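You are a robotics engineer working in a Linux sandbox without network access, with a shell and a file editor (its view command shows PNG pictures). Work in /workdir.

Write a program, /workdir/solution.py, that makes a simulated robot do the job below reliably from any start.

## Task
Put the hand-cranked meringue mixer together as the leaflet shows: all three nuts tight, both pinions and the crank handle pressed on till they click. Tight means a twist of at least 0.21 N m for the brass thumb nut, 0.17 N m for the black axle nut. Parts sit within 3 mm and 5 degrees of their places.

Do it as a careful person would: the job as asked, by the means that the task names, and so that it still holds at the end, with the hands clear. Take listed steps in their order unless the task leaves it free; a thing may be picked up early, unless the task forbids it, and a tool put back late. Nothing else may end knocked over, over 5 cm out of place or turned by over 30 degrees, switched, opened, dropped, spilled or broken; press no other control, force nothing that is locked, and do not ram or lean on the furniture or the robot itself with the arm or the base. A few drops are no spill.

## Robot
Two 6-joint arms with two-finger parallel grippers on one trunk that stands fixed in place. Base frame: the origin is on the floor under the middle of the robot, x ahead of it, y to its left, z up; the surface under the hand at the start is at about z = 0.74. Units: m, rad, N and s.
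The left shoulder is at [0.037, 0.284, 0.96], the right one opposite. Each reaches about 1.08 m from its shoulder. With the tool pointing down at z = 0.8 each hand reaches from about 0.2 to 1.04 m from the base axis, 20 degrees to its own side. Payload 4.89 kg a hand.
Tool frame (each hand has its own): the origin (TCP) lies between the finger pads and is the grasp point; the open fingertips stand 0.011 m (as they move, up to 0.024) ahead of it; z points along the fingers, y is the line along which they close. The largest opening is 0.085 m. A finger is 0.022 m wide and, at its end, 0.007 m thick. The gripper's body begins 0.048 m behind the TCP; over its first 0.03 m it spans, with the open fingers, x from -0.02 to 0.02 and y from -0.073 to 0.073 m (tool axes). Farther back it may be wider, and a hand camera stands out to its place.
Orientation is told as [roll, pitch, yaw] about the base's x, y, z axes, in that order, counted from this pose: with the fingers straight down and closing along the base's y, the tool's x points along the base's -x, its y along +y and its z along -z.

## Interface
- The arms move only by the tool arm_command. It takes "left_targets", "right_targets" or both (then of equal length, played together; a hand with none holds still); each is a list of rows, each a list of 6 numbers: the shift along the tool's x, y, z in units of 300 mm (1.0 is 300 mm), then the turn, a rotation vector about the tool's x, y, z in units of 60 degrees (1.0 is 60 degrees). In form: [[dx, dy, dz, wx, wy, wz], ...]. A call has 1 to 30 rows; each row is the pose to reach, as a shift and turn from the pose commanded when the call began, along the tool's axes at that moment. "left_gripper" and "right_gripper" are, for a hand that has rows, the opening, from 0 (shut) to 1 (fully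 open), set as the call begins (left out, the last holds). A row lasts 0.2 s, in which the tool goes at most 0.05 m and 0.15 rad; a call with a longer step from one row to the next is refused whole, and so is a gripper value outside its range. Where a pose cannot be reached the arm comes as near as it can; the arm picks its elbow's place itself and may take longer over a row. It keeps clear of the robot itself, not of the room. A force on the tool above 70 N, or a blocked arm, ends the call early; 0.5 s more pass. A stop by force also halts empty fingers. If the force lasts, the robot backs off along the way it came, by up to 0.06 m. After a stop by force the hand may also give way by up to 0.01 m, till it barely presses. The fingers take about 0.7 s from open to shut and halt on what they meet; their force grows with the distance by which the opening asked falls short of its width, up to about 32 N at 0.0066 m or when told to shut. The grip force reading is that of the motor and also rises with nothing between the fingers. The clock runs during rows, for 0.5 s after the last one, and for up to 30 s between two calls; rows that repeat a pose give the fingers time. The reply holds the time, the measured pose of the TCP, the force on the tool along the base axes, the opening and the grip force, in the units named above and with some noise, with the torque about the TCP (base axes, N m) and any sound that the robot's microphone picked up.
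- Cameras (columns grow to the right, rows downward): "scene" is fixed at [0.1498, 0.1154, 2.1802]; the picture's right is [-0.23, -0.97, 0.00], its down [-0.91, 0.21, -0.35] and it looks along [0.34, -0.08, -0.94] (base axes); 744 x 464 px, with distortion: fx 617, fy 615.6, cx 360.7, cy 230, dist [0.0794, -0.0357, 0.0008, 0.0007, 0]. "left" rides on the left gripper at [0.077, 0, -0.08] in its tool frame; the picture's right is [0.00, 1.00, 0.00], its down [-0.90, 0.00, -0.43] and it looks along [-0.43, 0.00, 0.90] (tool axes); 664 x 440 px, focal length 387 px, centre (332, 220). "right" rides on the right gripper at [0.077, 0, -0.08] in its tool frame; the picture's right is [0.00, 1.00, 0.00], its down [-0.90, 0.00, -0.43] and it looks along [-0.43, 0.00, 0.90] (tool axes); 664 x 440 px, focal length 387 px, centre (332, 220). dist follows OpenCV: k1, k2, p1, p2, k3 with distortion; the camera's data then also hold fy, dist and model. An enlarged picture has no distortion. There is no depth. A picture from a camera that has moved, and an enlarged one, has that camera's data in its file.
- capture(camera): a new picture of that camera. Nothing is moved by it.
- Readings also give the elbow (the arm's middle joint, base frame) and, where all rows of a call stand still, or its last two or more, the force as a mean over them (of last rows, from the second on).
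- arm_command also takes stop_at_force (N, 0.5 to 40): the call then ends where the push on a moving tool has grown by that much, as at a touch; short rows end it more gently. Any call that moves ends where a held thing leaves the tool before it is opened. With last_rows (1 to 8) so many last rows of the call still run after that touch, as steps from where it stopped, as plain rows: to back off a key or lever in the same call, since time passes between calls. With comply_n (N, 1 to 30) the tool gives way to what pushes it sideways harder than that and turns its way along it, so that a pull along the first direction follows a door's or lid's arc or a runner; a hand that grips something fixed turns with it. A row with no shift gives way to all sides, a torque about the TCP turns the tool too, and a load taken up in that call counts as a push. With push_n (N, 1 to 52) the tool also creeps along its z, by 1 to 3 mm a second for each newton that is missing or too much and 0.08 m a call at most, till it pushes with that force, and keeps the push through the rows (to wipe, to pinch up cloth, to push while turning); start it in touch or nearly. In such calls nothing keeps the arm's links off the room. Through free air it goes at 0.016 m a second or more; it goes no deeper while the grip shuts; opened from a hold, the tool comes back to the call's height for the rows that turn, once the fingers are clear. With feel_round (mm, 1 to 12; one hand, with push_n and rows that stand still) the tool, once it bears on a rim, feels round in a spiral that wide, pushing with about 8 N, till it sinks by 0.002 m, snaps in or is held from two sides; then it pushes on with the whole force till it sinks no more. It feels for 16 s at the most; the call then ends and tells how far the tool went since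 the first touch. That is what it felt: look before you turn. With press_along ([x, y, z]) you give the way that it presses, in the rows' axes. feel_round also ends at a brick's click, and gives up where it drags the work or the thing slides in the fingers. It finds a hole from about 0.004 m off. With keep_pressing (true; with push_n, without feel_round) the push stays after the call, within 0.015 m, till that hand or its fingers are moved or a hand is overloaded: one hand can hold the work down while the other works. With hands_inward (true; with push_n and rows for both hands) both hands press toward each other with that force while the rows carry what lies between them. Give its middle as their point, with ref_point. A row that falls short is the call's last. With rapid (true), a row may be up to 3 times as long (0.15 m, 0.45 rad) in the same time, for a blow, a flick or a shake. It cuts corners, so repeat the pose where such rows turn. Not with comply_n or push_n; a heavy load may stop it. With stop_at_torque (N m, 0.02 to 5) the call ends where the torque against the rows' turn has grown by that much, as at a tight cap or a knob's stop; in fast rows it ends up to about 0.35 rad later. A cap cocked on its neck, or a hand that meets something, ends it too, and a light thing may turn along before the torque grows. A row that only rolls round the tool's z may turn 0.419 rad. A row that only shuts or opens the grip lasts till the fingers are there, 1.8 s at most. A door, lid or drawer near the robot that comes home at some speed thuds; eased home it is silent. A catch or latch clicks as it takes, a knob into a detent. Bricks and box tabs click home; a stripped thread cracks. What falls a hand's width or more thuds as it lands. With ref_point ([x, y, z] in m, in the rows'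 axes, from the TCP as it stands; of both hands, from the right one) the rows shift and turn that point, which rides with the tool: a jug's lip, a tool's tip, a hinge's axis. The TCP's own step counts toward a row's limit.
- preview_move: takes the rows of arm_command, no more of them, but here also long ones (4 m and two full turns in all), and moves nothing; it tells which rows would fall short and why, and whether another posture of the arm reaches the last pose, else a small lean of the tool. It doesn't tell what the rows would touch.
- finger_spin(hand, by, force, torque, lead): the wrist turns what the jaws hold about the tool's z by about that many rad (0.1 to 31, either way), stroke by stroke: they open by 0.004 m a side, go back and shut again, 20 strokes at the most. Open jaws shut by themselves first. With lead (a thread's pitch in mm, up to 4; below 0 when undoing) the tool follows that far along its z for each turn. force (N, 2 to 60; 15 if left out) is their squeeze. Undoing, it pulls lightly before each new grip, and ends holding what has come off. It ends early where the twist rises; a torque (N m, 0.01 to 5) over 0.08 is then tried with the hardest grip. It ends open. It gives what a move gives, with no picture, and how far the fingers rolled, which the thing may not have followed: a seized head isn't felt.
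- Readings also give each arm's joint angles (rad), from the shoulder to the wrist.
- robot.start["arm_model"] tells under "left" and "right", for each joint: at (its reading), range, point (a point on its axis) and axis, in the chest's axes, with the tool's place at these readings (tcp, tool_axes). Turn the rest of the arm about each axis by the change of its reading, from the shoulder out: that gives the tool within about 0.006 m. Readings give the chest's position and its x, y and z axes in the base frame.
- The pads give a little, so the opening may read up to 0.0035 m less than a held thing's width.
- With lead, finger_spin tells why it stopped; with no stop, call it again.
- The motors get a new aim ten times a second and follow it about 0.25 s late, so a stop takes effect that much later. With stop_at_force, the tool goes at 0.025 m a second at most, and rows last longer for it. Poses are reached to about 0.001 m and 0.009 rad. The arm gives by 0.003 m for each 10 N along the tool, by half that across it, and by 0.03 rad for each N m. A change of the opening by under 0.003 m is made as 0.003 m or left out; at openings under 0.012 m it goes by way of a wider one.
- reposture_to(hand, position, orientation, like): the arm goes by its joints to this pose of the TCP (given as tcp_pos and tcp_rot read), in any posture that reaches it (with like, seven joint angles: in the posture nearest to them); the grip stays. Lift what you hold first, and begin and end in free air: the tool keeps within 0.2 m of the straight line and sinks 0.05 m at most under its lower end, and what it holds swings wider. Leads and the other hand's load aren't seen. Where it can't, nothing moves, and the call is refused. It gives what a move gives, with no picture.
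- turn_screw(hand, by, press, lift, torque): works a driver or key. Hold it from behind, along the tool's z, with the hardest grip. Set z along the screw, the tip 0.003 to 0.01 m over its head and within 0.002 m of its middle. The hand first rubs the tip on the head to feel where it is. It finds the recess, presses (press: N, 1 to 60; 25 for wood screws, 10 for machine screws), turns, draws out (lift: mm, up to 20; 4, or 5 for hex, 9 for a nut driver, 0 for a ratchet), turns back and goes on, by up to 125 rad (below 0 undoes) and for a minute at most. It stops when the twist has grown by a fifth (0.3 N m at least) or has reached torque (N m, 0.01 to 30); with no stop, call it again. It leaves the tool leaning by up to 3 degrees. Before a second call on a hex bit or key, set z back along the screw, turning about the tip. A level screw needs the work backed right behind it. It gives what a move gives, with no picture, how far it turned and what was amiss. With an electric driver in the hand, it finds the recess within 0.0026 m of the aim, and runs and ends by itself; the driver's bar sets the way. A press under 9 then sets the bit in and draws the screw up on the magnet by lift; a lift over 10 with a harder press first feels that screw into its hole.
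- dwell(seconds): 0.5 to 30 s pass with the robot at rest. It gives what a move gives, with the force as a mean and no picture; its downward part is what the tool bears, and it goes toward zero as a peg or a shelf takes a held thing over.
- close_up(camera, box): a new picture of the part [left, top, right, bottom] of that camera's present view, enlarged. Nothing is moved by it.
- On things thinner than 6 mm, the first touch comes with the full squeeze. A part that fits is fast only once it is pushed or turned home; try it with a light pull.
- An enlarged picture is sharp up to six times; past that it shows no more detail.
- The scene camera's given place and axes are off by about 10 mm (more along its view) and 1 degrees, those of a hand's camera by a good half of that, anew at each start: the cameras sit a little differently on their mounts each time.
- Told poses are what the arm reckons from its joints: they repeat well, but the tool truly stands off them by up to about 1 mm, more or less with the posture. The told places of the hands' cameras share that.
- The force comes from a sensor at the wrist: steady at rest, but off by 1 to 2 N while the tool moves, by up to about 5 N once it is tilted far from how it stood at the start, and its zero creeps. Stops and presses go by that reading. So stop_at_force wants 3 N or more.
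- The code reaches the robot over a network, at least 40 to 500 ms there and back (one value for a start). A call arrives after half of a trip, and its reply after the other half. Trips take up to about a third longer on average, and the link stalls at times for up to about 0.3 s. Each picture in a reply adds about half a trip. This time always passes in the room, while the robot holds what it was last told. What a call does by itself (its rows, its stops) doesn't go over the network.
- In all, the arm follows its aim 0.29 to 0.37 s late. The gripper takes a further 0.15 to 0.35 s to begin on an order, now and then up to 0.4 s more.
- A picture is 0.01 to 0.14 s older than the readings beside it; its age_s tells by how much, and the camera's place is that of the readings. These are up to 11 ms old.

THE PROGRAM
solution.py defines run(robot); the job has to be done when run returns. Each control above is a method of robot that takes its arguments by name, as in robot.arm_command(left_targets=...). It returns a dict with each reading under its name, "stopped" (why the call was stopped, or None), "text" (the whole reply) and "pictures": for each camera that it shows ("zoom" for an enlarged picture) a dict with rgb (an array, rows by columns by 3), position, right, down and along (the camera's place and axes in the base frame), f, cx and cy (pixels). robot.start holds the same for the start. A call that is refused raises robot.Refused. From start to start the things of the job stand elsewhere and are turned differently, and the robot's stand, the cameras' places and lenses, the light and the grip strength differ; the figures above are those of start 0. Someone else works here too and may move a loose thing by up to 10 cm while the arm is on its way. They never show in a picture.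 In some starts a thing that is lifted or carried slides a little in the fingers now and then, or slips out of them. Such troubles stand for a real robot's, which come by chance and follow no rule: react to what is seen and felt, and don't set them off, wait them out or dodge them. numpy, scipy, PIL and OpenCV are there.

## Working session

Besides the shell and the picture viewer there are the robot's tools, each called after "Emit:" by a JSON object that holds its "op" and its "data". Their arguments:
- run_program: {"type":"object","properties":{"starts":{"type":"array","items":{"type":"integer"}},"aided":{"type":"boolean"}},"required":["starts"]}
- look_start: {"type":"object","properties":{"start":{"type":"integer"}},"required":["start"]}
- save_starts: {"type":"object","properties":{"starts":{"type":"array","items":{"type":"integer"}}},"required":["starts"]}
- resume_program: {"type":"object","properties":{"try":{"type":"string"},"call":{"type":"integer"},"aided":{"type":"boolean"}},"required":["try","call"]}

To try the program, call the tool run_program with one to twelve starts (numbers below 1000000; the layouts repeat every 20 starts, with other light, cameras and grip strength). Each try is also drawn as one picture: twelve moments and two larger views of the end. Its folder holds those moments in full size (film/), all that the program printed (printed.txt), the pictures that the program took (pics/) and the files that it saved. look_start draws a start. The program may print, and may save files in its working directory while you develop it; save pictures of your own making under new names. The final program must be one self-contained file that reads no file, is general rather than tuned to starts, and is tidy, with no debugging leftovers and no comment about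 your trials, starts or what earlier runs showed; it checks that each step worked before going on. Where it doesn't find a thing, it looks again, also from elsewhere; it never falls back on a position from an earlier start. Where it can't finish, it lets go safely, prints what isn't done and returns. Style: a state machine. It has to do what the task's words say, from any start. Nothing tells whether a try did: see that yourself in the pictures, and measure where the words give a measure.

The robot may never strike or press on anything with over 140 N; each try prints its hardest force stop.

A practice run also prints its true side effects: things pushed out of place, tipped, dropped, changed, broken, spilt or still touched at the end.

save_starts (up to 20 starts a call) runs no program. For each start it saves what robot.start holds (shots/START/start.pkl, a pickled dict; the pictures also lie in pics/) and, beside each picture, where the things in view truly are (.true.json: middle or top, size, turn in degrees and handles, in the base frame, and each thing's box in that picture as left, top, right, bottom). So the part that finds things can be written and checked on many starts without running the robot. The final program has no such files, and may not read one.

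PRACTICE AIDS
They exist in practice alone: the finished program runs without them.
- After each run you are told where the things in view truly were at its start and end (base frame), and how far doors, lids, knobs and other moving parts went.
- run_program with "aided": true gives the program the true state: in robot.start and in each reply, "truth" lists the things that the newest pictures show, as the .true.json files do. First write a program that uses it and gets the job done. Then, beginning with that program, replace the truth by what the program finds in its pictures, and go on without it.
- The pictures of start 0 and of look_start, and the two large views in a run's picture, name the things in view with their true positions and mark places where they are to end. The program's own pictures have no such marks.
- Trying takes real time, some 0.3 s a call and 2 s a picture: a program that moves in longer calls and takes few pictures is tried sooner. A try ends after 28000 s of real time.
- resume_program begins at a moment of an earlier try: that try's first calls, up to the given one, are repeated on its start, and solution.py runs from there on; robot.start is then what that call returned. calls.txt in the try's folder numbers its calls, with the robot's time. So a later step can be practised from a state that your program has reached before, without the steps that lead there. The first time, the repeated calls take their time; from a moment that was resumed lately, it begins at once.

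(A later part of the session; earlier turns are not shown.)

```bash
cd /workdir && cat dev/s7_plan.py | sed -n 300,560p
```

```text
            yield [Pose([*way[k], heights[max(k - 2, 0):k + 3].max()],
                        blend((k / max(len(way) - 1, 1)) ** power).as_matrix()) for k in stops]

    def ways(self, start, goal, load):
        """The corners of ways to try: straight if it is near, low down for a load, else up, across and down."""
        if norm(goal.p - start.p) < 0.12:
            yield [], [], []
        if load and norm((goal.p - start.p)[:2]) > 0.03:
            for way in self.low_ways(start, goal, load):
                yield way[:1], way[1:], []
        lowest = max(start.p[2], goal.p[2], self.table + (0.09 if load else 0.17))
        for detour in ([], [(0.5, (start.p[1] + goal.p[1]) / 2)]):
            for z in np.arange(lowest, max(CEILING, lowest + MM), 0.02):
                near = [pose.shifted(Z * min(0.05, z - pose.p[2])) for pose in (start, goal)]
                near = [raised if self.arm_gap(raised) > 0 else pose for raised, pose in zip(near, (start, goal))]
                across = [*(Pose([*xy, z], tool_axes()) for xy in detour), self.overhead(goal, z)]
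                yield [near[0], self.overhead(start, z)], across, [near[1]]

    def route(self, goal, load=None, step=0.04):
        """The legs of a clear way to the goal, as lists of rows; long legs come to rest at their ends."""
        start, opening = self.hand.pose, self.hand.opening
        first, last = (self.gaps(pose, opening, None, load) - 2.5 * MM for pose in (start, goal))

        def legs(corners, needs):
            found = []
            for a, b, needed in zip(corners, corners[1:], needs):
                rows = self.hand.line(a, b, step)
                if not rows or any(np.any(self.gaps(row, opening, None, load) < needed) for row in rows):
                    return None
                if norm(a.p - b.p) > 0.1 * MM or len(rows) > 1 or (b is goal and not found):
                    found.append(rows + [b] * bool(a is start or b is goal or norm(a.p - b.p) > 0.03))
            return found

        for room in (0.011, 0.005):
            leaving, arriving = np.minimum(first, room), np.minimum(last, room)
            crossing = np.append(np.full(len(first) - 1, room), min(first[-1], last[-1], 0.0))
            for up, across, down in self.ways(start, goal, load):
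                needs = [leaving] * len(up) + [crossing] * len(across) + [arriving] * (len(down) + 1)
                if found := legs([start, *up, *across, *down, goal], needs if up else [np.minimum(leaving, arriving)]):
                    return found
        raise Trouble(f"no clear way for the {self.hand.name} hand to {goal.p.round(3)}")


def lookouts(bench, hand, thing):
    """Two tool poses from which the camera sees a thing aslant, from different sides."""
    obstacles, target = Obstacles(hand, bench, bench.things), thing.pose(thing.shape.middle)
    others = np.concatenate([t.points[::3] for t in bench.things if t is not thing and t.kind != "board"]) - target
    options = []
    for yaw in np.arange(-6, 7) * 0.42:
        R = tool_axes(yaw)
        line = R @ (np.sin(0.48), 0, -np.cos(0.48))
        for distance in np.arange(max(0.28, 3.1 * thing.shape.reach), 0.42, 0.03):
            tool = Pose(target + line * distance - R @ hand.mount.p, R)
            if tool.p[2] < CEILING and obstacles.gaps(tool, FULL_OPENING).min() > 0.015:
                aside = norm(np.cross(others[others @ line > thing.shape.reach / 2], line)).min(initial=1)
                options.append((3 * max(1 - aside / (thing.shape.reach + 3 * MM), 0) + 3 * distance, yaw, tool))
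                break
    pairs = [(a[0] + b[0] + 0.1 * abs(a[1] + b[1]) + 0.6 * abs(b[1] - a[1] - 1.68), a[2], b[2])
             for a, b in itertools.combinations(options, 2) if 0.8 < b[1] - a[1] < 3.2]
    if not pairs:
        return None
    return sorted(min(pairs, key=lambda pair: pair[0])[1:], key=lambda t: norm(rotvec(t.R @ hand.pose.R.T)))


# ---------------------------------------------------------------- choosing grasps

@dataclass(frozen=True)
class Grip:
    """Where a part is pinched (mm): its width over a band of heights, the fingertips' height, the offset of a wall.

    A part that is held by a flared wall tips by the flare (rad) as the pads close on it. A thin part's band
    reaches above it, because the fingers feel their way down to the ground beside it.
    """
    width: float
    band: tuple
    tip: float
    offset: float = 0.0
    flare: float = 0.0
    steepest: float = 1.2
    reversible: bool = False
    thin: bool = False


STEEPEST = 1.3
GRIPS = {
    "ring": Grip(9.5, (4, 16), 6, 46.2, steepest=0.3),
    "bowl": Grip(4, (58, 76), 57, 60, flare=0.048, steepest=0.1),
    "bridge": Grip(9, (0.7, 8), 0.7, steepest=0.3),
    "thumb nut": Grip(29, (4, 14), 3, steepest=0.55),
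    "beater": Grip(8, (89.5, 98), 89.3),
    "pinion": Grip(23, (2, 13), 2, reversible=True),
    "spacer": Grip(21, (2, 13), 2, reversible=True),
    "gear": Grip(24, (10, 22), 10, steepest=0.55),
    "washer": Grip(22, (0, 8), -2.5, steepest=0.3, reversible=True, thin=True),
    "cap nut": Grip(25, (2, 11), 2.5, steepest=0.55),
    "handle": Grip(22.5, (40, 51), 37),
}


@dataclass
class Grasp:
    """A way to take a part: the tool's pose, the part's pose and width, and the opening to come in with."""
    cost: float
    tool: Pose
    part: Pose
    width: float
    opening: float
    style: tuple

    @property
    def held(self):
        return self.tool.inv @ self.part


def pitch_of(held):
    """How far the tool leans when the part that it holds is upright."""
    return float(np.arctan2(held.axis[0], -held.axis[2]))


def crosswise(held):
    """Whether the part is held so that no lean of the tool brings it upright."""
    return abs(held.axis[1]) > 0.3


def yaw_cost(R):
    return 0.12 * abs(heading(np.cross(R[:, 1], Z)))


def finger_places(grip, pitch):
    """Fingertip places (height, depth past it) at which the pads cover enough of the band, with their costs."""
    middle, heights = np.mean(grip.band), np.linspace(*grip.band, 21)
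    for rise in np.array([0, 1.7, 3.5, 6]) * (1 if abs(pitch) < 1.8 else -1):
        for depth in {middle - grip.tip, 3.0} if abs(pitch) > 0.5 else {middle - grip.tip}:
            above = heights - middle - rise
            share = np.mean((np.abs(above * np.sin(pitch)) < 10) & (depth + above * np.cos(pitch) > 0))
            if share > 0.5:
                yield (middle + rise) * MM, depth * MM, 2.5 * (1 - share) + 0.12 * abs(rise) + 0.3 * (depth == 3)


def rough_grasps(thing):
    """Ways to pinch a lying part crosswise, good only for moving it out of a tight place."""
    for skew, lean in itertools.product(np.arange(-9, 9) * np.pi / 9, (0, 0.35, -0.35, 0.7, -0.7, 1.0)):
        R = tool_axes(heading(thing.pose.axis) + skew, lean)
        local = (thing.points - thing.heart) @ R
        for depth in (3 * MM, 0, local[:, 2].min() + 0.012):
            between = local[(np.abs(local[:, 0]) < 0.012) & (local[:, 2] < depth), 1]
            if len(between) and 0.008 < (width := np.ptp(between)) < 0.07:
                tool = Pose(thing.heart + R @ (0, between.min() + width / 2, depth - fingertip(width)), R)
                cost = 20 + 3 * abs(np.sin(2 * skew)) + lean ** 2 + yaw_cost(R) + 1.0 * (depth <= 0)
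                if crosswise(tool.inv @ thing.pose):
                    yield Grasp(cost, tool, thing.pose, width, width + 0.012, (skew, lean, depth))


def grasps(thing):
    """All the ways to pinch a part from above or aslant, cheapest first."""
    grip, width = GRIPS[thing.kind], GRIPS[thing.kind].width * MM
    found = list(rough_grasps(thing)) if abs(thing.pose.axis[2]) < 0.7 and not grip.thin else []
    poses = [thing.pose] + [thing.pose @ Pose(Z * thing.shape.height, turn(X * np.pi))] * grip.reversible
    for pose in poses:
        closing = unit(np.cross(Z, pose.axis)) if abs(pose.axis[2]) < 0.998 else unit(np.cross(pose.axis, X))
        frame = Pose(pose.p, np.column_stack([np.cross(closing, pose.axis), closing, pose.axis]))
        frame, spins = (pose, 2) if thing.kind == "bridge" else (frame, 24)
        for spin, pitch in itertools.product(np.arange(spins) * 2 * np.pi / spins, np.radians(np.arange(-144, 145, 9))):
            R = frame.R @ tool_axes(spin, pitch)
            lean = angle_between(R[:, 2], -Z)
            if lean > 1.2 or abs(R[2, 1]) > 0.45:
                continue
            cost = 1.5 * abs(pitch) + 0.3 * (abs(pitch) > 0.01) + lean ** 2 + 2 * abs(R[2, 1]) + yaw_cost(R)
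            for (height, depth, shallow), offset, (play, tight) in itertools.product(
                    finger_places(grip, pitch), {grip.offset, -grip.offset}, ((14, 0), (8, 0.4))):
                pad = frame.spun(spin)([0, offset * MM, height])
                tool = Pose(pad + R[:, 2] * (depth - fingertip(width)), R)
                style = (pitch, height, depth, offset, spin if thing.shape.period > 6 else None)
                found.append(Grasp(cost + shallow + tight, tool, pose, width, width + play * MM, style))
    return sorted(found, key=lambda grasp: grasp.cost)


def release_opening(kind):
    return (GRIPS[kind].width + 11) * MM


def best_setting(obstacles, kind, tools, rise):
    """Of the tool poses that set a part down, the one with most room on its way in: (cost, pose)."""
    best = (np.inf, None)
    for tool in sorted(tools, key=lambda t: yaw_cost(t.R)):
        cost = yaw_cost(tool.R) + 0.8 * max(-tool.R[2, 0], 0)
        for up in (0, rise / 2, rise):
            if cost < best[0]:
                cost += obstacles.crowding(tool.shifted(Z * up), release_opening(kind)) * (0.25 if up else 1)
        best = min(best, (cost, tool), key=lambda b: b[0])
    return best


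def lined_up(tool, load, seat):
    """The tool pose nearest to this one that has the held part on its seat."""
    if load.shape.period > 6:
        return seat @ load.pose.inv
    R = swing(tool.R @ load.pose.axis, seat.axis) @ tool.R
    return Pose(seat.p - R @ load.pose.p, R)


def resting(R, load, place, height):
    """The tool pose nearest to these axes that has the part over a place, upright or on its side."""
    axis = R @ load.pose.axis
    R = swing(axis, Z if axis[2] > 0.7 else unit(axis * (1, 1, 0))) @ R
    part = Pose(R=R) @ load.pose
    return Pose(np.append(place[:2] - part(load.shape.heart)[:2], height - part(load.shape.corners)[:, 2].min()), R)


def tool_turns(lean):
    return [tool_axes(yaw, lean) for yaw in np.arange(-8, 8) * np.pi / 8]


def onto_seat(obstacles, load, seat, rise):
    """The best tool pose that has the held part on its seat: (cost, pose)."""
    pitch = pitch_of(load.pose)
    if abs(pitch) > GRIPS[load.kind].steepest or pitch < -0.55 or crosswise(load.pose):
        return np.inf, None
    turns = tool_turns(pitch)[:1 if load.shape.period > 6 else None]
    return best_setting(obstacles, load.kind, [lined_up(Pose(R=R), load, seat) for R in turns], rise)


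def onto_table(obstacles, load, spots):
    """The best tool pose that has the held part on the table, upright if it can be, else on its side: (cost, pose).

    The top of a lying part must not point away from the arm, whose wrist cannot roll far enough to stand it up then.
    """
    pitch, best = pitch_of(load.pose), (np.inf, None)
    lying = pitch - np.sign(pitch) * np.pi / 2 if abs(load.pose.axis[1]) < 0.9 else 0.0
    for lean, extra in [(lying, 7)] if crosswise(load.pose) else [(pitch, 3), (lying, 7)]:
        for rank, place in enumerate(spots):
            if abs(lean) < STEEPEST and extra + 0.15 * rank < best[0]:
                away = level(heading(place - obstacles.hand.linkage.base))
                tools = [resting(R, load, place, place[2]) for R in tool_turns(lean) if R @ load.pose.axis @ away < 0.4]
                cost, tool = best_setting(obstacles, load.kind, tools, 0.04)
                best = min(best, (cost + extra + 0.15 * rank, tool), key=lambda b: b[0])
    return best


def plan_grasp(bench, hand, thing, seat, rise, spots, shuffle):
    """The cheapest grasp that takes a part to its seat, or else closer to upright on the table: (cost, grasp)."""
    around = Obstacles(hand, bench, [t for t in bench.things if t is not thing])
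    itself = Obstacles(hand, Bench(0.0), [Thing(thing.kind, thing.shape, thing.pose)])
    onward, best = {}, (np.inf, None)
    for grasp in grasps(thing):
        if grasp.cost >= best[0]:
            break
        cost = grasp.cost + shuffle() + onward.get(grasp.style, 0)
        for obstacles, back, shut in ((itself, 0, None), (around, 0, grasp.width), (around, 0.045, None)):
            if cost < best[0]:
                tool = grasp.tool.shifted(-grasp.tool.axis * back)
                cost += obstacles.crowding(tool, grasp.opening, shut) * (0.5 if back else 1)
        if cost < best[0] and grasp.style not in onward:
            load = Thing(thing.kind, thing.shape, grasp.held)
            onward[grasp.style] = onto_seat(around, load, seat, rise)[0]
            if onward[grasp.style] > 3 and cost + 3 < best[0]:
                onward[grasp.style] = min(onward[grasp.style], onto_table(around, load, spots)[0])
            cost += onward[grasp.style]
        best = min(best, (cost, grasp), key=lambda b: b[0])
    return best
```

```bash
cd /workdir && cat dev/s0_head.py dev/s1_arm.py
```

```text
"""Assembles the hand-cranked meringue mixer in the order of its leaflet."""
import itertools
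from contextlib import suppress
from dataclasses import dataclass
from enum import Enum, auto

import cv2
import numpy as np
from scipy import ndimage, sparse
from scipy.optimize import least_squares
from scipy.sparse.csgraph import dijkstra
from scipy.spatial.transform import Rotation, Slerp

MM = 0.001
X, Y, Z = np.eye(3)
TOOL_DOWN = np.diag([-1.0, 1.0, -1.0])


class Trouble(Exception):
    """A step did not work out; the state machine looks again and retries."""


class Lost(Trouble):
    """A thing is not where it was thought to be; the whole table has to be looked over."""


class Askew(Trouble):
    """The part in the fingers lies in an unknown way; it has to be set down and taken anew."""


# ---------------------------------------------------------------- geometry

def unit(v):
    v = np.asarray(v, float)
    return v / np.maximum(np.linalg.norm(v, axis=-1, keepdims=True), 1e-12)


def norm(v):
    return np.linalg.norm(v, axis=-1)


def turn(rotvec):
    return Rotation.from_rotvec(rotvec).as_matrix()


def rotvec(matrix):
    return Rotation.from_matrix(matrix).as_rotvec()


def wrap(angle, period=2 * np.pi):
    return (angle + period / 2) % period - period / 2


def angle_between(a, b):
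    return float(np.arccos(np.clip(unit(a) @ unit(b), -1, 1)))


def swing(a, b):
    """The shortest rotation that takes direction a to direction b."""
    axis = np.cross(a, b)
    if norm(axis) < 1e-9:
        axis = np.cross(a, X if abs(a[0]) < 0.9 else Y)
    return turn(unit(axis) * angle_between(a, b))


def heading(v):
    return float(np.arctan2(v[1], v[0]))


def level(angle):
    return np.array([np.cos(angle), np.sin(angle), 0.0])


def tool_axes(yaw=0.0, lean=0.0):
    """Fingers down, turned by yaw; a positive lean raises the camera's side."""
    return turn(Z * yaw) @ turn(Y * lean) @ TOOL_DOWN


class Pose:
    """A rigid placement: position p and axes R."""

    def __init__(self, p=(0, 0, 0), R=np.eye(3)):
        self.p, self.R = np.array(p, float), np.array(R, float)

    def __matmul__(self, other):
        return Pose(self.p + self.R @ other.p, self.R @ other.R)

    def __call__(self, points):
        return np.asarray(points, float) @ self.R.T + self.p

    @property
    def inv(self):
        return Pose(-self.R.T @ self.p, self.R.T)

    @property
    def axis(self):
        return self.R[:, 2]

    def shifted(self, by):
        return Pose(self.p + by, self.R)

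    def spun(self, angle):
        return Pose(self.p, self.R @ turn(Z * angle))

    def turned_about(self, point, R):
        return Pose(point + R @ (self.p - point), R @ self.R)

    def nudged(self, step):
        """Shifted by step[:3] and turned about its own origin by step[3:]."""
        return Pose(self.p + step[:3], turn(step[3:]) @ self.R)


# ---------------------------------------------------------------- arms

CAMERA_ON_TOOL = Pose([0.077, 0, -0.08],
                      np.array([[0, 1, 0], [-0.9032, 0, -0.4292], [-0.4292, 0, 0.9032]]).T)
FULL_OPENING = 0.085


class Linkage:
    """Closed-form inverse kinematics of one arm, in the posture it starts in."""

    def __init__(self, model, chest):
        points, axes = chest(model["point"]), np.array(model["axis"]) @ chest.R.T
        tool = Pose(chest(model["tcp"]), chest.R @ np.array(model["tool_axes"]).T)
        side = unit(axes[1])
        self.base = points[0]
        self.hand_length = float((tool.p - points[5]) @ tool.axis)
        wrist = tool.p - tool.axis * self.hand_length
        self.offsets = [float((q - self.base) @ side) for q in (points[1], points[3], points[4], wrist)]
        self.upper = float(norm(np.cross(points[3] - points[1], side)))
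        self.fore = float(norm(np.cross(points[4] - points[3], side)))
        forward = unit(np.cross(tool.axis, side))
        self.wrist_length = float((wrist - points[5]) @ forward)
        self.roll_limit = model["range"][6][1]
        self.roll_sign = float(np.sign(axes[6] @ tool.axis))
        self.roll_zero = model["at"][6] - self.roll_sign * self._roll(tool, forward)

    @staticmethod
    def _roll(tool, forward):
        return np.arctan2(forward @ tool.R[:, 1], -forward @ tool.R[:, 0])

    def solve(self, tool, slack=0.0):
        """The last joint's angle and the corners of the arm, or None with less reach to spare than the slack."""
        wrist = tool.p - tool.axis * self.hand_length
        span = norm((wrist - self.base)[:2])
        if span < abs(self.offsets[3]) + 0.09 + slack:
            return None
        ahead = level(heading(wrist - self.base) - np.arcsin(self.offsets[3] / span))
        side = np.cross(Z, ahead)
        forward = np.cross(tool.axis, side)
        if norm(forward) < 0.3 + 2 * slack:
            return None
        forward = unit(forward)
        knuckle = wrist - forward * self.wrist_length
        u, w = (knuckle - self.base) @ ahead, knuckle[2] - self.base[2]
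        reach = np.hypot(u, w)
        if not 0.2 + slack < reach < self.upper + self.fore - 0.008 - slack:
            return None
        rise = np.arctan2(w, u) + np.arccos((self.upper ** 2 + reach ** 2 - self.fore ** 2) / (2 * self.upper * reach))
        elbow = self.base + self.upper * (ahead * np.cos(rise) + Z * np.sin(rise)) + side * self.offsets[1]
        forearm_end = knuckle + side * (self.offsets[2] - self.offsets[3])
        roll = wrap(self.roll_zero + self.roll_sign * self._roll(tool, forward))
        return roll, (elbow, forearm_end, knuckle, wrist, side, forward)


class Hand:
    """One arm with its gripper and camera; load is the part that it holds, posed in the tool's axes."""

    def __init__(self, robot, name, readings):
        self.robot, self.name, self.readings = robot, name, readings
        self.side = 1 if name == "left" else -1
        chest = Pose(readings["chest position"], np.array(readings["chest axes"]).T)
        self.linkage = Linkage(robot.start["arm_model"][name], chest)
        self.told_mount, self.mount, self.bias, self.tone = CAMERA_ON_TOOL, CAMERA_ON_TOOL, np.zeros(3), None
        picture = robot.start["pictures"][name]
        self.picture_size, self.focal = np.array(picture["rgb"].shape[1::-1]), float(picture["f"])
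        self.load, self.taken, self.snaps = None, None, 0

    def read(self, key):
        return np.array(self.readings[f"{self.name}_{key}"], float)

    @property
    def pose(self):
        """The tool's pose, in the same terms as the places that its camera is told to be at."""
        return Pose(self.read("tcp_pos") + self.bias,
                    Rotation.from_euler("xyz", self.read("tcp_rot")).as_matrix() @ TOOL_DOWN)

    @property
    def opening(self):
        return float(self.read("opening"))

    @property
    def carried(self):
        return self.load and Thing(self.load.kind, self.load.shape, self.pose @ self.load.pose)

    def call(self, control, **arguments):
        try:
            reply = getattr(self.robot, control)(**arguments)
        except self.robot.Refused as refusal:
            raise Trouble(f"{control} was refused: {refusal}") from None
        self.readings.update(reply)
        heard = " ".join(line for line in reply["text"].splitlines() if line.startswith("heard"))
        self.snaps += "snap" in heard or "click" in heard
        return reply

    def look(self, point=None, radius=1.0):
        """A view of all that the camera sees, or enlarged to a ball round a point."""
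        size, focal = self.picture_size, self.focal
        local = (self.pose @ self.mount).inv(point if point is not None else self.pose.p)
        half = size / size[1] * max(radius * focal / local[2], size[1] / 12)
        if half[1] < 0.45 * size[1]:
            centre = np.clip(size / 2 + focal * local[:2] / local[2], half, size - half)
            box = [int(v) for v in (*(centre - half), *(centre + half))]
            picture = self.call("close_up", camera=self.name, box=box)["pictures"]["zoom"]
        else:
            picture = self.call("capture", camera=self.name)["pictures"][self.name]
        view = View(picture, self.told_mount, self.mount, self.opening)
        self.bias = view.bias = view.tool.p - self.read("tcp_pos")
        return view

    def calibrate(self, views):
        """Learns where on the tool the camera is told to be, and where it is; gives the points the views share."""
        rows = [np.hstack([np.eye(3), view.tool.R]) for view in views] + [np.diag([0.3] * 3 + [0.1] * 3)]
        biases = np.concatenate([view.bias for view in views] + [np.zeros(6)])
        offset = np.linalg.lstsq(np.vstack(rows), biases, rcond=None)[0][3:]
        self.told_mount, self.bias = self.told_mount.shifted(offset), self.bias - self.pose.R @ offset
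        for view in views:
            view.tool = view.tool @ Pose(-offset)
        self.mount, points = find_mount(views)
        for view in views:
            view.mount = self.mount
        self.tone = table_tone(views[-4:])
        return points

    def play(self, poses, opening=None, **options):
        """Runs through the poses, one a row; returns the last reply."""
        start, reply = self.pose, None
        while poses:
            rows = []
            for pose in poses[:30]:
                step = start.inv @ pose
                spin = rotvec(step.R)
                if rows and norm(spin) > 2.8:
                    break
                rows.append([float(v) for v in (*step.p / 0.3, *spin / np.radians(60))])
            arguments = {f"{self.name}_targets": rows}
            if opening is not None:
                arguments[f"{self.name}_gripper"] = float(np.clip(opening / FULL_OPENING, 0, 1))
            reply = self.call("arm_command", **arguments, **options)
            if reply["stopped"]:
                break
            start, poses = poses[len(rows) - 1], poses[len(rows):]
        return reply

    def line(self, start, goal, step=0.04):
        """Poses along a straight line, rolled the way that the wrist allows; None if out of reach."""
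        tilt = rotvec(swing(start.axis, goal.axis)) if angle_between(start.axis, goal.axis) > 1e-6 else np.zeros(3)
        roll = rotvec((turn(tilt) @ start.R).T @ goal.R)[2]
        for spin in (roll, roll - 2 * np.pi * np.sign(roll)):
            count = int(max(norm(goal.p - start.p) / step, np.hypot(spin, norm(tilt)) / min(0.13, step * 8))) + 1
            poses = [Pose(start.p + (goal.p - start.p) * t, turn(tilt * t) @ start.R).spun(spin * t)
                     for t in np.arange(count + 1) / count]
            solved = [self.linkage.solve(pose, 0.0 if k else -0.007) for k, pose in enumerate(poses)]
            if any(s is None for s in solved):
                return None
            rolls = np.unwrap([s[0] for s in solved])
            if np.all(np.abs(rolls) <= max(self.linkage.roll_limit - 0.04, abs(rolls[0]))):
                return poses[1:]
        return None

    def move(self, goal, step=0.04, rest=2, opening=None, **options):
        poses = self.line(self.pose, goal, step)
        if poses is None:
            raise Trouble(f"the {self.name} hand cannot reach {goal.p.round(3)}")
        return self.play(poses + [goal] * rest, opening, **options)

    def shift(self, by, **options):
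        return self.move(self.pose.shifted(by), **options)

    def retreat(self, distance, ways):
        """Moves off along the first of the ways that is within reach, or else up and towards the shoulder."""
        home = unit((self.linkage.base - self.pose.p) * (1, 1, 0))
        for way in (*ways, Z + 0.4 * home, Z - 0.4 * home):
            if self.line(self.pose, self.pose.shifted(way * distance)):
                return self.shift(way * distance, step=0.012)
        raise Trouble(f"the {self.name} hand cannot draw back")

    def grip(self, opening):
        return self.play([self.pose], opening)
```

```bash
cd /workdir && cat dev/st.py dev/x_mc.py dev/t_x.py dev/dbg.py dev/trace.py dev/ed.py
```

```text
from col import *
import time
src=open('/workdir/dev/trace.py').read()
exec(src[src.index('def _restore'):src.index('for _s in State')])
class Fake:
    class Refused(Exception): pass
def job(run,n):
    d=glob.glob(f'/workdir/runs/{run}')[-1]; s=int(d.split('start')[1])%20
    r=Fake(); r.start=pickle.load(open(f'/workdir/shots/{s}/start.pkl','rb')); J=Job(r); _restore(J,pickle.load(open(f'{d}/state{n:04d}.pkl','rb')))
    for h in J.hands: put(h,parking(h))
    return J
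def put(h,p,o=None):
    h.readings[h.name+'_tcp_pos']=p.p-h.bias; h.readings[h.name+'_tcp_rot']=Rotation.from_matrix(p.R@TOOL_DOWN).as_euler('xyz')
    if o is not None: h.readings[h.name+'_opening']=o
def shot(run,n):
    d=pickle.load(open(glob.glob(f'/workdir/runs/{run}/o{n:03d}_*.pkl')[-1],'rb')); V=[]
    for v in d['views']:
        w=View.__new__(View); w.tool=Pose(*v['tool']); w.mount=Pose(*v['mount']); w.rgb=cv2.imdecode(v['rgb'],1); w.opening=v['opening']; w.f=v['f']; w.centre=v['centre']; w.size=np.array(w.rgb.shape[1::-1]); V.append(Sight(w,d['tone']))
    d['S']=V; d['pose']=Pose(*d['pose']); d['fit']=d['fit'] and Pose(*d['fit']); d['screens']=[Thing(k,SHAPES[k],Pose(p,R)) for k,p,R in d['screens']]
    return d
"""where would a dropped part be beyond any grasp?"""
from st import *
import sys
run,n=sys.argv[1],int(sys.argv[2]); N=int(sys.argv[3]); kinds=sys.argv[4].split(',')
J=job(run,n); B=J.bench; rng=np.random.default_rng(1)
fixed=[t for t in B.things if t not in B.loose]; B.loose=[]
cloud=np.concatenate([t.points for t in fixed])
from scipy.spatial import cKDTree
tree=cKDTree(cloud); flat=cKDTree(cloud[:,:2])
def ground(p):
    for t in fixed:
        if t.kind in('board','stand') and t.shape.solids[0].region.contains(*t.pose.inv(np.array([[p[0],p[1],0]]))[:,:2].T)[0]: return t.pose.p[2]+(.009 if t.kind=='board' else .016)
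    return B.table
def feasible(part):
    for hand in J.hands[::-1]:
        around=Obstacles(hand,B,fixed); itself=Obstacles(hand,Bench(0.0),[Thing(part.kind,part.shape,part.pose)]); w=GRIPS[part.kind].width*MM
        if hand.linkage.solve(Pose(part.heart,tool_axes())) is None and norm(part.heart-hand.linkage.base)>1.05: continue
        for g in grasps(part):
            if around.arm_gap(g.tool)<.0003: continue
            if all(o.crowding(g.tool.shifted(-g.tool.axis*b),g.opening,s)<np.inf for o,b,s in((around,0,w),(itself,0,None),(around,.045,None))): return g.cost
    return None
im=np.full((900,1100,3),255,np.uint8)
px=lambda p:(int(550-p[1]*1000*1.0+0),int(1100-p[0]*1000))
for p in cloud[::3]: cv2.circle(im,px(p),1,(int(255-(p[2]-.74)*900)%256,)*3 if p[2]>.752 else (215,235,240),-1)
for kind in kinds:
    lying=kind.endswith('_'); kind=kind.strip('_').replace('.',' '); sh=SHAPES[kind]; bad=tot=0; t0=time.time()
    while tot<N:
        xy=rng.uniform((.33,-.55),(.98,.2)); R=turn(Z*rng.uniform(0,7))@(turn(Y*np.pi/2) if lying else np.eye(3))
        z=ground(xy); pose=Pose([*(xy-(R@sh.heart)[:2]),z-(sh.corners@R.T)[:,2].min()],R); pts=pose(sh.skin)
        if any(abs(ground(q)-z)>.001 for q in pts[::len(pts)//25]): continue
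        hi=pts[pts[:,2]>z+.003]; dist=tree.query(hi)[0]; near=cloud[cloud[:,2]>z+.002]
        d=cKDTree(near[np.all(np.abs(near[:,:2]-xy)<.12,1)].reshape(-1,3) if np.any(np.all(np.abs(near[:,:2]-xy)<.12,1)) else np.full((1,3),9.)).query(hi)[0].min()
        if d<.0015 or (d>.008 and rng.random()>.08) or any(t.shape.contains(t.pose.inv(hi)).any() for t in fixed) or norm(xy-B.mixer[0].pose.p[:2])<.05: continue
        part=Thing(kind,sh,pose,.0008); c=feasible(part); tot+=1; bad+=c is None
        cv2.line(im,px(pose.p),px(pose(Z*sh.height)),(0,0,255) if c is None else (255,0,0) if c>6 else (0,160,0),2); cv2.circle(im,px(pose(Z*sh.height)),4,(0,0,255) if c is None else (255,0,0) if c>6 else (0,160,0),-1)
    print(kind,lying,bad,'of',tot,round(time.time()-t0),'s',flush=True)
cv2.imwrite(sys.argv[5] if len(sys.argv)>5 else '/workdir/v/a.png',im[60:830,280:])

def angle_of(J, nut):
    T=J.hand.call('capture',camera=J.hand.name)['truth']; T=T['things'] if isinstance(T,dict) else T
    return [t['yaw'] for t in T if 'nut' in t['name'] and norm(np.array(t['centre'][:2])-nut.pose.p[:2])<0.01]
def measure(J, nut, lead, torques):
    hand=J.hand; opening=release_opening(nut.kind); out=[]
    tool=J.come_down_on(nut, nut.pose.p + Z * (4 * MM + fingertip(opening - 0.011) - fingertip(opening)), opening)
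    try: out.append(angle_of(J,nut))
    except Exception: builtins.print(traceback.format_exc()[-300:], str(hand.readings.get('truth'))[:600])
    for tq in torques:
        hand.move(Pose(tool.p,hand.pose.R), step=0.004, stop_at_force=5)
        r=hand.call('finger_spin',hand=hand.name,by=3,force=15,torque=tq,lead=lead)
        print(r['text'])
        try: a=angle_of(J,nut)
        except Exception: a=None
        out.append((tq,(r['stopped'] or '')[-12:],a,[l for l in r['text'].split('\n') if l.startswith(('heard','fingers r'))]))
    builtins.print(nut.kind,*out,sep='\n  ')
    hand.grip(opening); J.withdraw(nut)
def run(robot):
    RUN,N,S='015_start58',362,18
    robot.start['pictures']={n:robot.capture(camera=n)['pictures'][n] for n in ('left','right')}
    if 'arm_model' not in robot.start: robot.start['arm_model']=pickle.load(open(f'/workdir/shots/{S}/start.pkl','rb'))['arm_model']
    J=Job(robot); _restore(J,pickle.load(open(f'/workdir/runs/{RUN}/state{N:04d}.pkl','rb')))
    drops=[(0.60,-0.25,0.749),(0.70,-0.13,0.74),(0.62,-0.35,0.749),(0.45,-0.25,0.74),(0.48,-0.1,0.74),(0.68,-0.37,0.749)]
    carry=Job.carry
    def dropping(self):
        if self.step.kind=='washer' and drops:
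            x,y,z=drops.pop(0); self.travel(Pose([x,y,z+0.045],self.hand.pose.R)); c=self.hand.carried; self.hand.grip(0.05); self.hand.load=None
            self.part=Thing('washer',c.shape,Pose([*c.pose.p[:2],z]),2.5*MM); self.bench.loose.append(self.part); self.hand.shift(Z*0.05); self.attempts=0
            return State.FIND
        return carry(self)
    Job.carry=dropping; Job.survey0=Job.survey
    first=[1]
    def survey(self):
        if first: first.pop(); return State.FIND
        return self.survey0()
    Job.survey=survey
    try:
        J.run()
        builtins.print(f'done {J.done}/14', _TROUBLES)
        measure(J,J.bench.mixer[4],1.25,(0.21,0.28,0.35,0.42,0.5))
        measure(J,J.bench.mixer[5],1.25,(0.21,0.28,0.35,0.42,0.5))
        measure(J,J.bench.mixer[13],1.0,(0.17,0.24,0.31,0.38,0.45))
    except Exception: builtins.print(traceback.format_exc()[-900:])

import pickle, time
np.set_printoptions(precision=4, suppress=True, linewidth=200)
def dump(name, obj):
    pickle.dump(obj, open(name + '.pkl', 'wb'))
def brief(h, r=None, tag=''):
    r = r or h.readings
    extra = [l for l in r["text"].split("\n") if not l.startswith(("left_", "right_", "chest", "clock", "left joints", "right joints", "stops so", "stopped in"))]
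    print(f"{tag} t={h.readings['clock']} p={h.pose.p} rot={h.read('tcp_rot')} F={h.force} T={h.read('ft_torque')} o={h.opening} g={h.read('gripper_force')} stop={(r["stopped"] or "")[:110]} {extra}")
_LOG = []
def print(*a):
    if not _LOG: _LOG.append(open('log.txt', 'w'))
    _LOG[0].write(' '.join(str(x) for x in a) + '\n'); _LOG[0].flush()


# ======================================================= dev trace
import builtins, os, traceback
_N = [0]
def _f(v): return np.round(np.asarray(v) * 1000, 1).tolist()
def _overlay(tag, view, kind, pose, screens=()):
    _N[0] += 1
    im = np.clip(view.rgb * 1.3, 0, 255).astype(np.uint8).copy()
    e = Evidence(view, None, screens).edges(SHAPES[kind], pose)
    for q, o in zip(view.project(pose(e[0])), e[3]):
        cv2.circle(im, (int(round(q[0] * 16)), int(round(q[1] * 16))), 18, (0, 255, 0) if o else (255, 0, 255), -1, cv2.LINE_AA, 4)
    name = f'o{_N[0]:03d}_{tag}_{kind.replace(" ", "")}'
    cv2.imwrite(name + '.jpg', im[::-1, ::-1, ::-1], [cv2.IMWRITE_JPEG_QUALITY, 80])
    return name
def _pk(view): return dict(rgb=cv2.imencode('.png', view.rgb)[1], f=view.f, centre=view.centre, tool=(view.tool.p, view.tool.R), mount=(view.mount.p, view.mount.R), opening=view.opening)
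def _ts(things): return [(t.kind, t.pose.p, t.pose.R) for t in things]
def _delta(kind, a, b): return f'd={_f(b(SHAPES[kind].heart) - a(SHAPES[kind].heart))} r={np.degrees(rotvec(b.R @ a.R.T)).round(1).tolist()}'
_JOB = []
_refit = refit
def refit(kind, pose, sight, screens, spring):
    fit = _refit(kind, pose, sight, screens, spring)
    n = _overlay('ref', sight.view, kind, fit.pose, screens)
    dump(n, dict(kind=kind, pose=(pose.p, pose.R), fit=(fit.pose.p, fit.pose.R), views=[_pk(sight.view)], screens=_ts(screens), spring=spring, tone=_JOB[0].hand.tone))
    print(f'    {n} s={fit.support:.2f} c={fit.colour:.2f} n={fit.count} {_delta(kind, pose, fit.pose)}')
    return fit
_inhand = fit_in_hand
def fit_in_hand(kind, pose, sight):
    fit = _inhand(kind, pose, sight); t = sight.view.tool.inv
    n = _overlay('hand', sight.view, kind, fit.pose)
    dump(n, dict(kind=kind, pose=(pose.p, pose.R), fit=(fit.pose.p, fit.pose.R), views=[_pk(sight.view)], screens=[], tone=_JOB[0].hand.tone))
    print(f'    {n} s={fit.support:.2f} c={fit.colour:.2f} n={fit.count} {_delta(kind, t @ pose, t @ fit.pose)} heart={_f((t @ fit.pose)(SHAPES[kind].heart))} pitch={np.degrees(pitch_of(t @ fit.pose)):.1f} o={sight.view.opening}')
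    return fit
_recognise = recognise
def recognise(kind, guess, sights, screens=(), polish=2):
    fit = _recognise(kind, guess, sights, screens, polish)
    if polish == 2:
        n = [_overlay('find', s.view, kind, fit.pose if fit else guess, screens) for s in sights][0]
        dump(n, dict(kind=kind, pose=(guess.p, guess.R), fit=fit and (fit.pose.p, fit.pose.R), views=[_pk(s.view) for s in sights], screens=_ts(screens), tone=_JOB[0].hand.tone))
        print(f'    {n} ' + (f's={fit.support:.2f} c={fit.colour:.2f} n={fit.count} at={_f(fit.pose(SHAPES[kind].middle))} tilt={np.degrees(angle_between(fit.pose.axis, Z)):.0f} {_delta(kind, guess, fit.pose).split(" r=")[0]}' if fit else 'None'))
    return fit
_call = Hand.call
_CALLS = [0]
def _traced_call(self, control, **a):
    _CALLS[0] += 1
    r = _call(self, control, **a)
    extra = [l for l in r['text'].split('\n') if l.startswith(('heard', 'fingers rolled', 'strokes', 'felt', 'feel'))]
    opts = {k: v for k, v in a.items() if k in ('stop_at_force', 'push_n', 'feel_round')}
    if r.get('stopped') or extra or 'push_n' in a or a.get('stop_at_force', 7) != 7:
        print(f"    #{_CALLS[0]} {control} {opts} p={_f(self.pose.p)} F={self.read('contact_force').tolist()} o={self.opening} {(r.get('stopped') or '')[:70]} {extra or ''}" + (f" load={_f(self.carried.pose.p - _JOB[0].seat_pose(_JOB[0].step.rest).p)}" if self.load and _JOB[0].bench.mixer else ''))
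        if 'feel_round' in a: print('      ', [l for l in r['text'].split('\n') if not l.startswith(('left', 'right', 'chest', 'clock'))])
    return r
Hand.call = _traced_call
_TROUBLES = []
def _wrap(name):
    inner = getattr(Job, name)
    def outer(self):
        _JOB[:] = [self]; t0 = time.process_time()
        print(f"[{self.hand.readings['clock']:.0f}s #{_CALLS[0]}] {name.upper()} {STEPS[min(self.done, 13)].kind} ({self.done}) {self.hand.name}")
        if name == 'find':
            dump(f'state{_CALLS[0]:04d}', _state(self))
        try:
            out = inner(self)
        except Exception as t:
            print('  !!', type(t).__name__, t if isinstance(t, Trouble) else traceback.format_exc()); _TROUBLES.append(f'{self.done}:{name}: {str(t)[:60]}'); raise
        if name == 'survey':
            print('    table', round(self.bench.table, 4), self.bench.area.round(2).tolist(), [_f(h.told_mount.p - CAMERA_ON_TOOL.p) for h in self.hands], 'stand', _f(self.bench.mixer[0].pose.p), round(np.degrees(heading(self.bench.mixer[0].pose.R[:, 0])), 1), [(t.kind, _f(t.heart)[:2]) for t in self.bench.loose])
        if name == 'find' and out is State.PICK:
            g = self.grasp; print(f'    grasp {self.hand.name} pitch={np.degrees(g.style[0]):.0f} lean={np.degrees(angle_between(g.tool.axis, -Z)):.0f} yaw={np.degrees(heading(np.cross(g.tool.R[:, 1], Z))):.0f} h={_f(g.style[1:3])} o={g.opening} cpu={time.process_time() - t0:.0f}')
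        return out
    setattr(Job, name, outer)
def _state(J):
    B = J.bench; L = B.leaflet
    return dict(done=J.done, hand=J.hand.name, table=B.table, bare=B.bare, leaflet=(L.shape.solids[0].loop, L.shape.height, L.pose.p, L.pose.R),
                groups={g: [(t.kind, t.pose.p, t.pose.R, t.margin) for t in getattr(B, g)] for g in ('fittings', 'mixer', 'loose')},
                hands=[(h.mount.p, h.mount.R, h.bias, h.tone) for h in J.hands], told=[h.told_mount.p for h in J.hands], area=B.area)
def _restore(J, d):
    B = J.bench; J.done, J.surveys, B.table, B.bare = d['done'], 1, d['table'], d['bare']
    loop, h, p, R = d['leaflet']; B.leaflet = Thing('leaflet', Shape(Prism(loop / MM, 0, h / MM, spacing=8), spacing=8), Pose(p, R))
    for g, L in d['groups'].items(): setattr(B, g, [Thing(k, SHAPES[k], Pose(p, R), m) for k, p, R, m in L])
    for hand, (p, R, bias, tone) in zip(J.hands, d['hands']):
        hand.mount, hand.bias, hand.tone = Pose(p, R), bias, tone
        if hand.name == d['hand']: J.hand = hand
    for hand, p in zip(J.hands, d.get('told', [])): hand.told_mount = Pose(p, CAMERA_ON_TOOL.R)
    B.area = d.get('area', B.area)
for _s in State:
    if _s is not State.END: _wrap(_s.name.lower())
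def run(robot):
    t0 = time.time(); J = Job(robot)
    try:
        J.run()
    except Exception:
        builtins.print(traceback.format_exc()[-900:])
    builtins.print(f'done {J.done}/14 real {time.time() - t0:.0f}s cpu {time.process_time():.0f}s', _TROUBLES[:8], len(_TROUBLES))
def sub(f,a,b,n=1):
    s=open(f).read(); assert s.count(a)>=1,(f,a[:60]); assert n==0 or s.count(a)==n,(f,a[:60],s.count(a)); open(f,'w').write(s.replace(a,b))
def between(f,a,b,new):
    s=open(f).read(); i=s.index(a); j=s.index(b,i+1); open(f,'w').write(s[:i]+new+s[j:])
```

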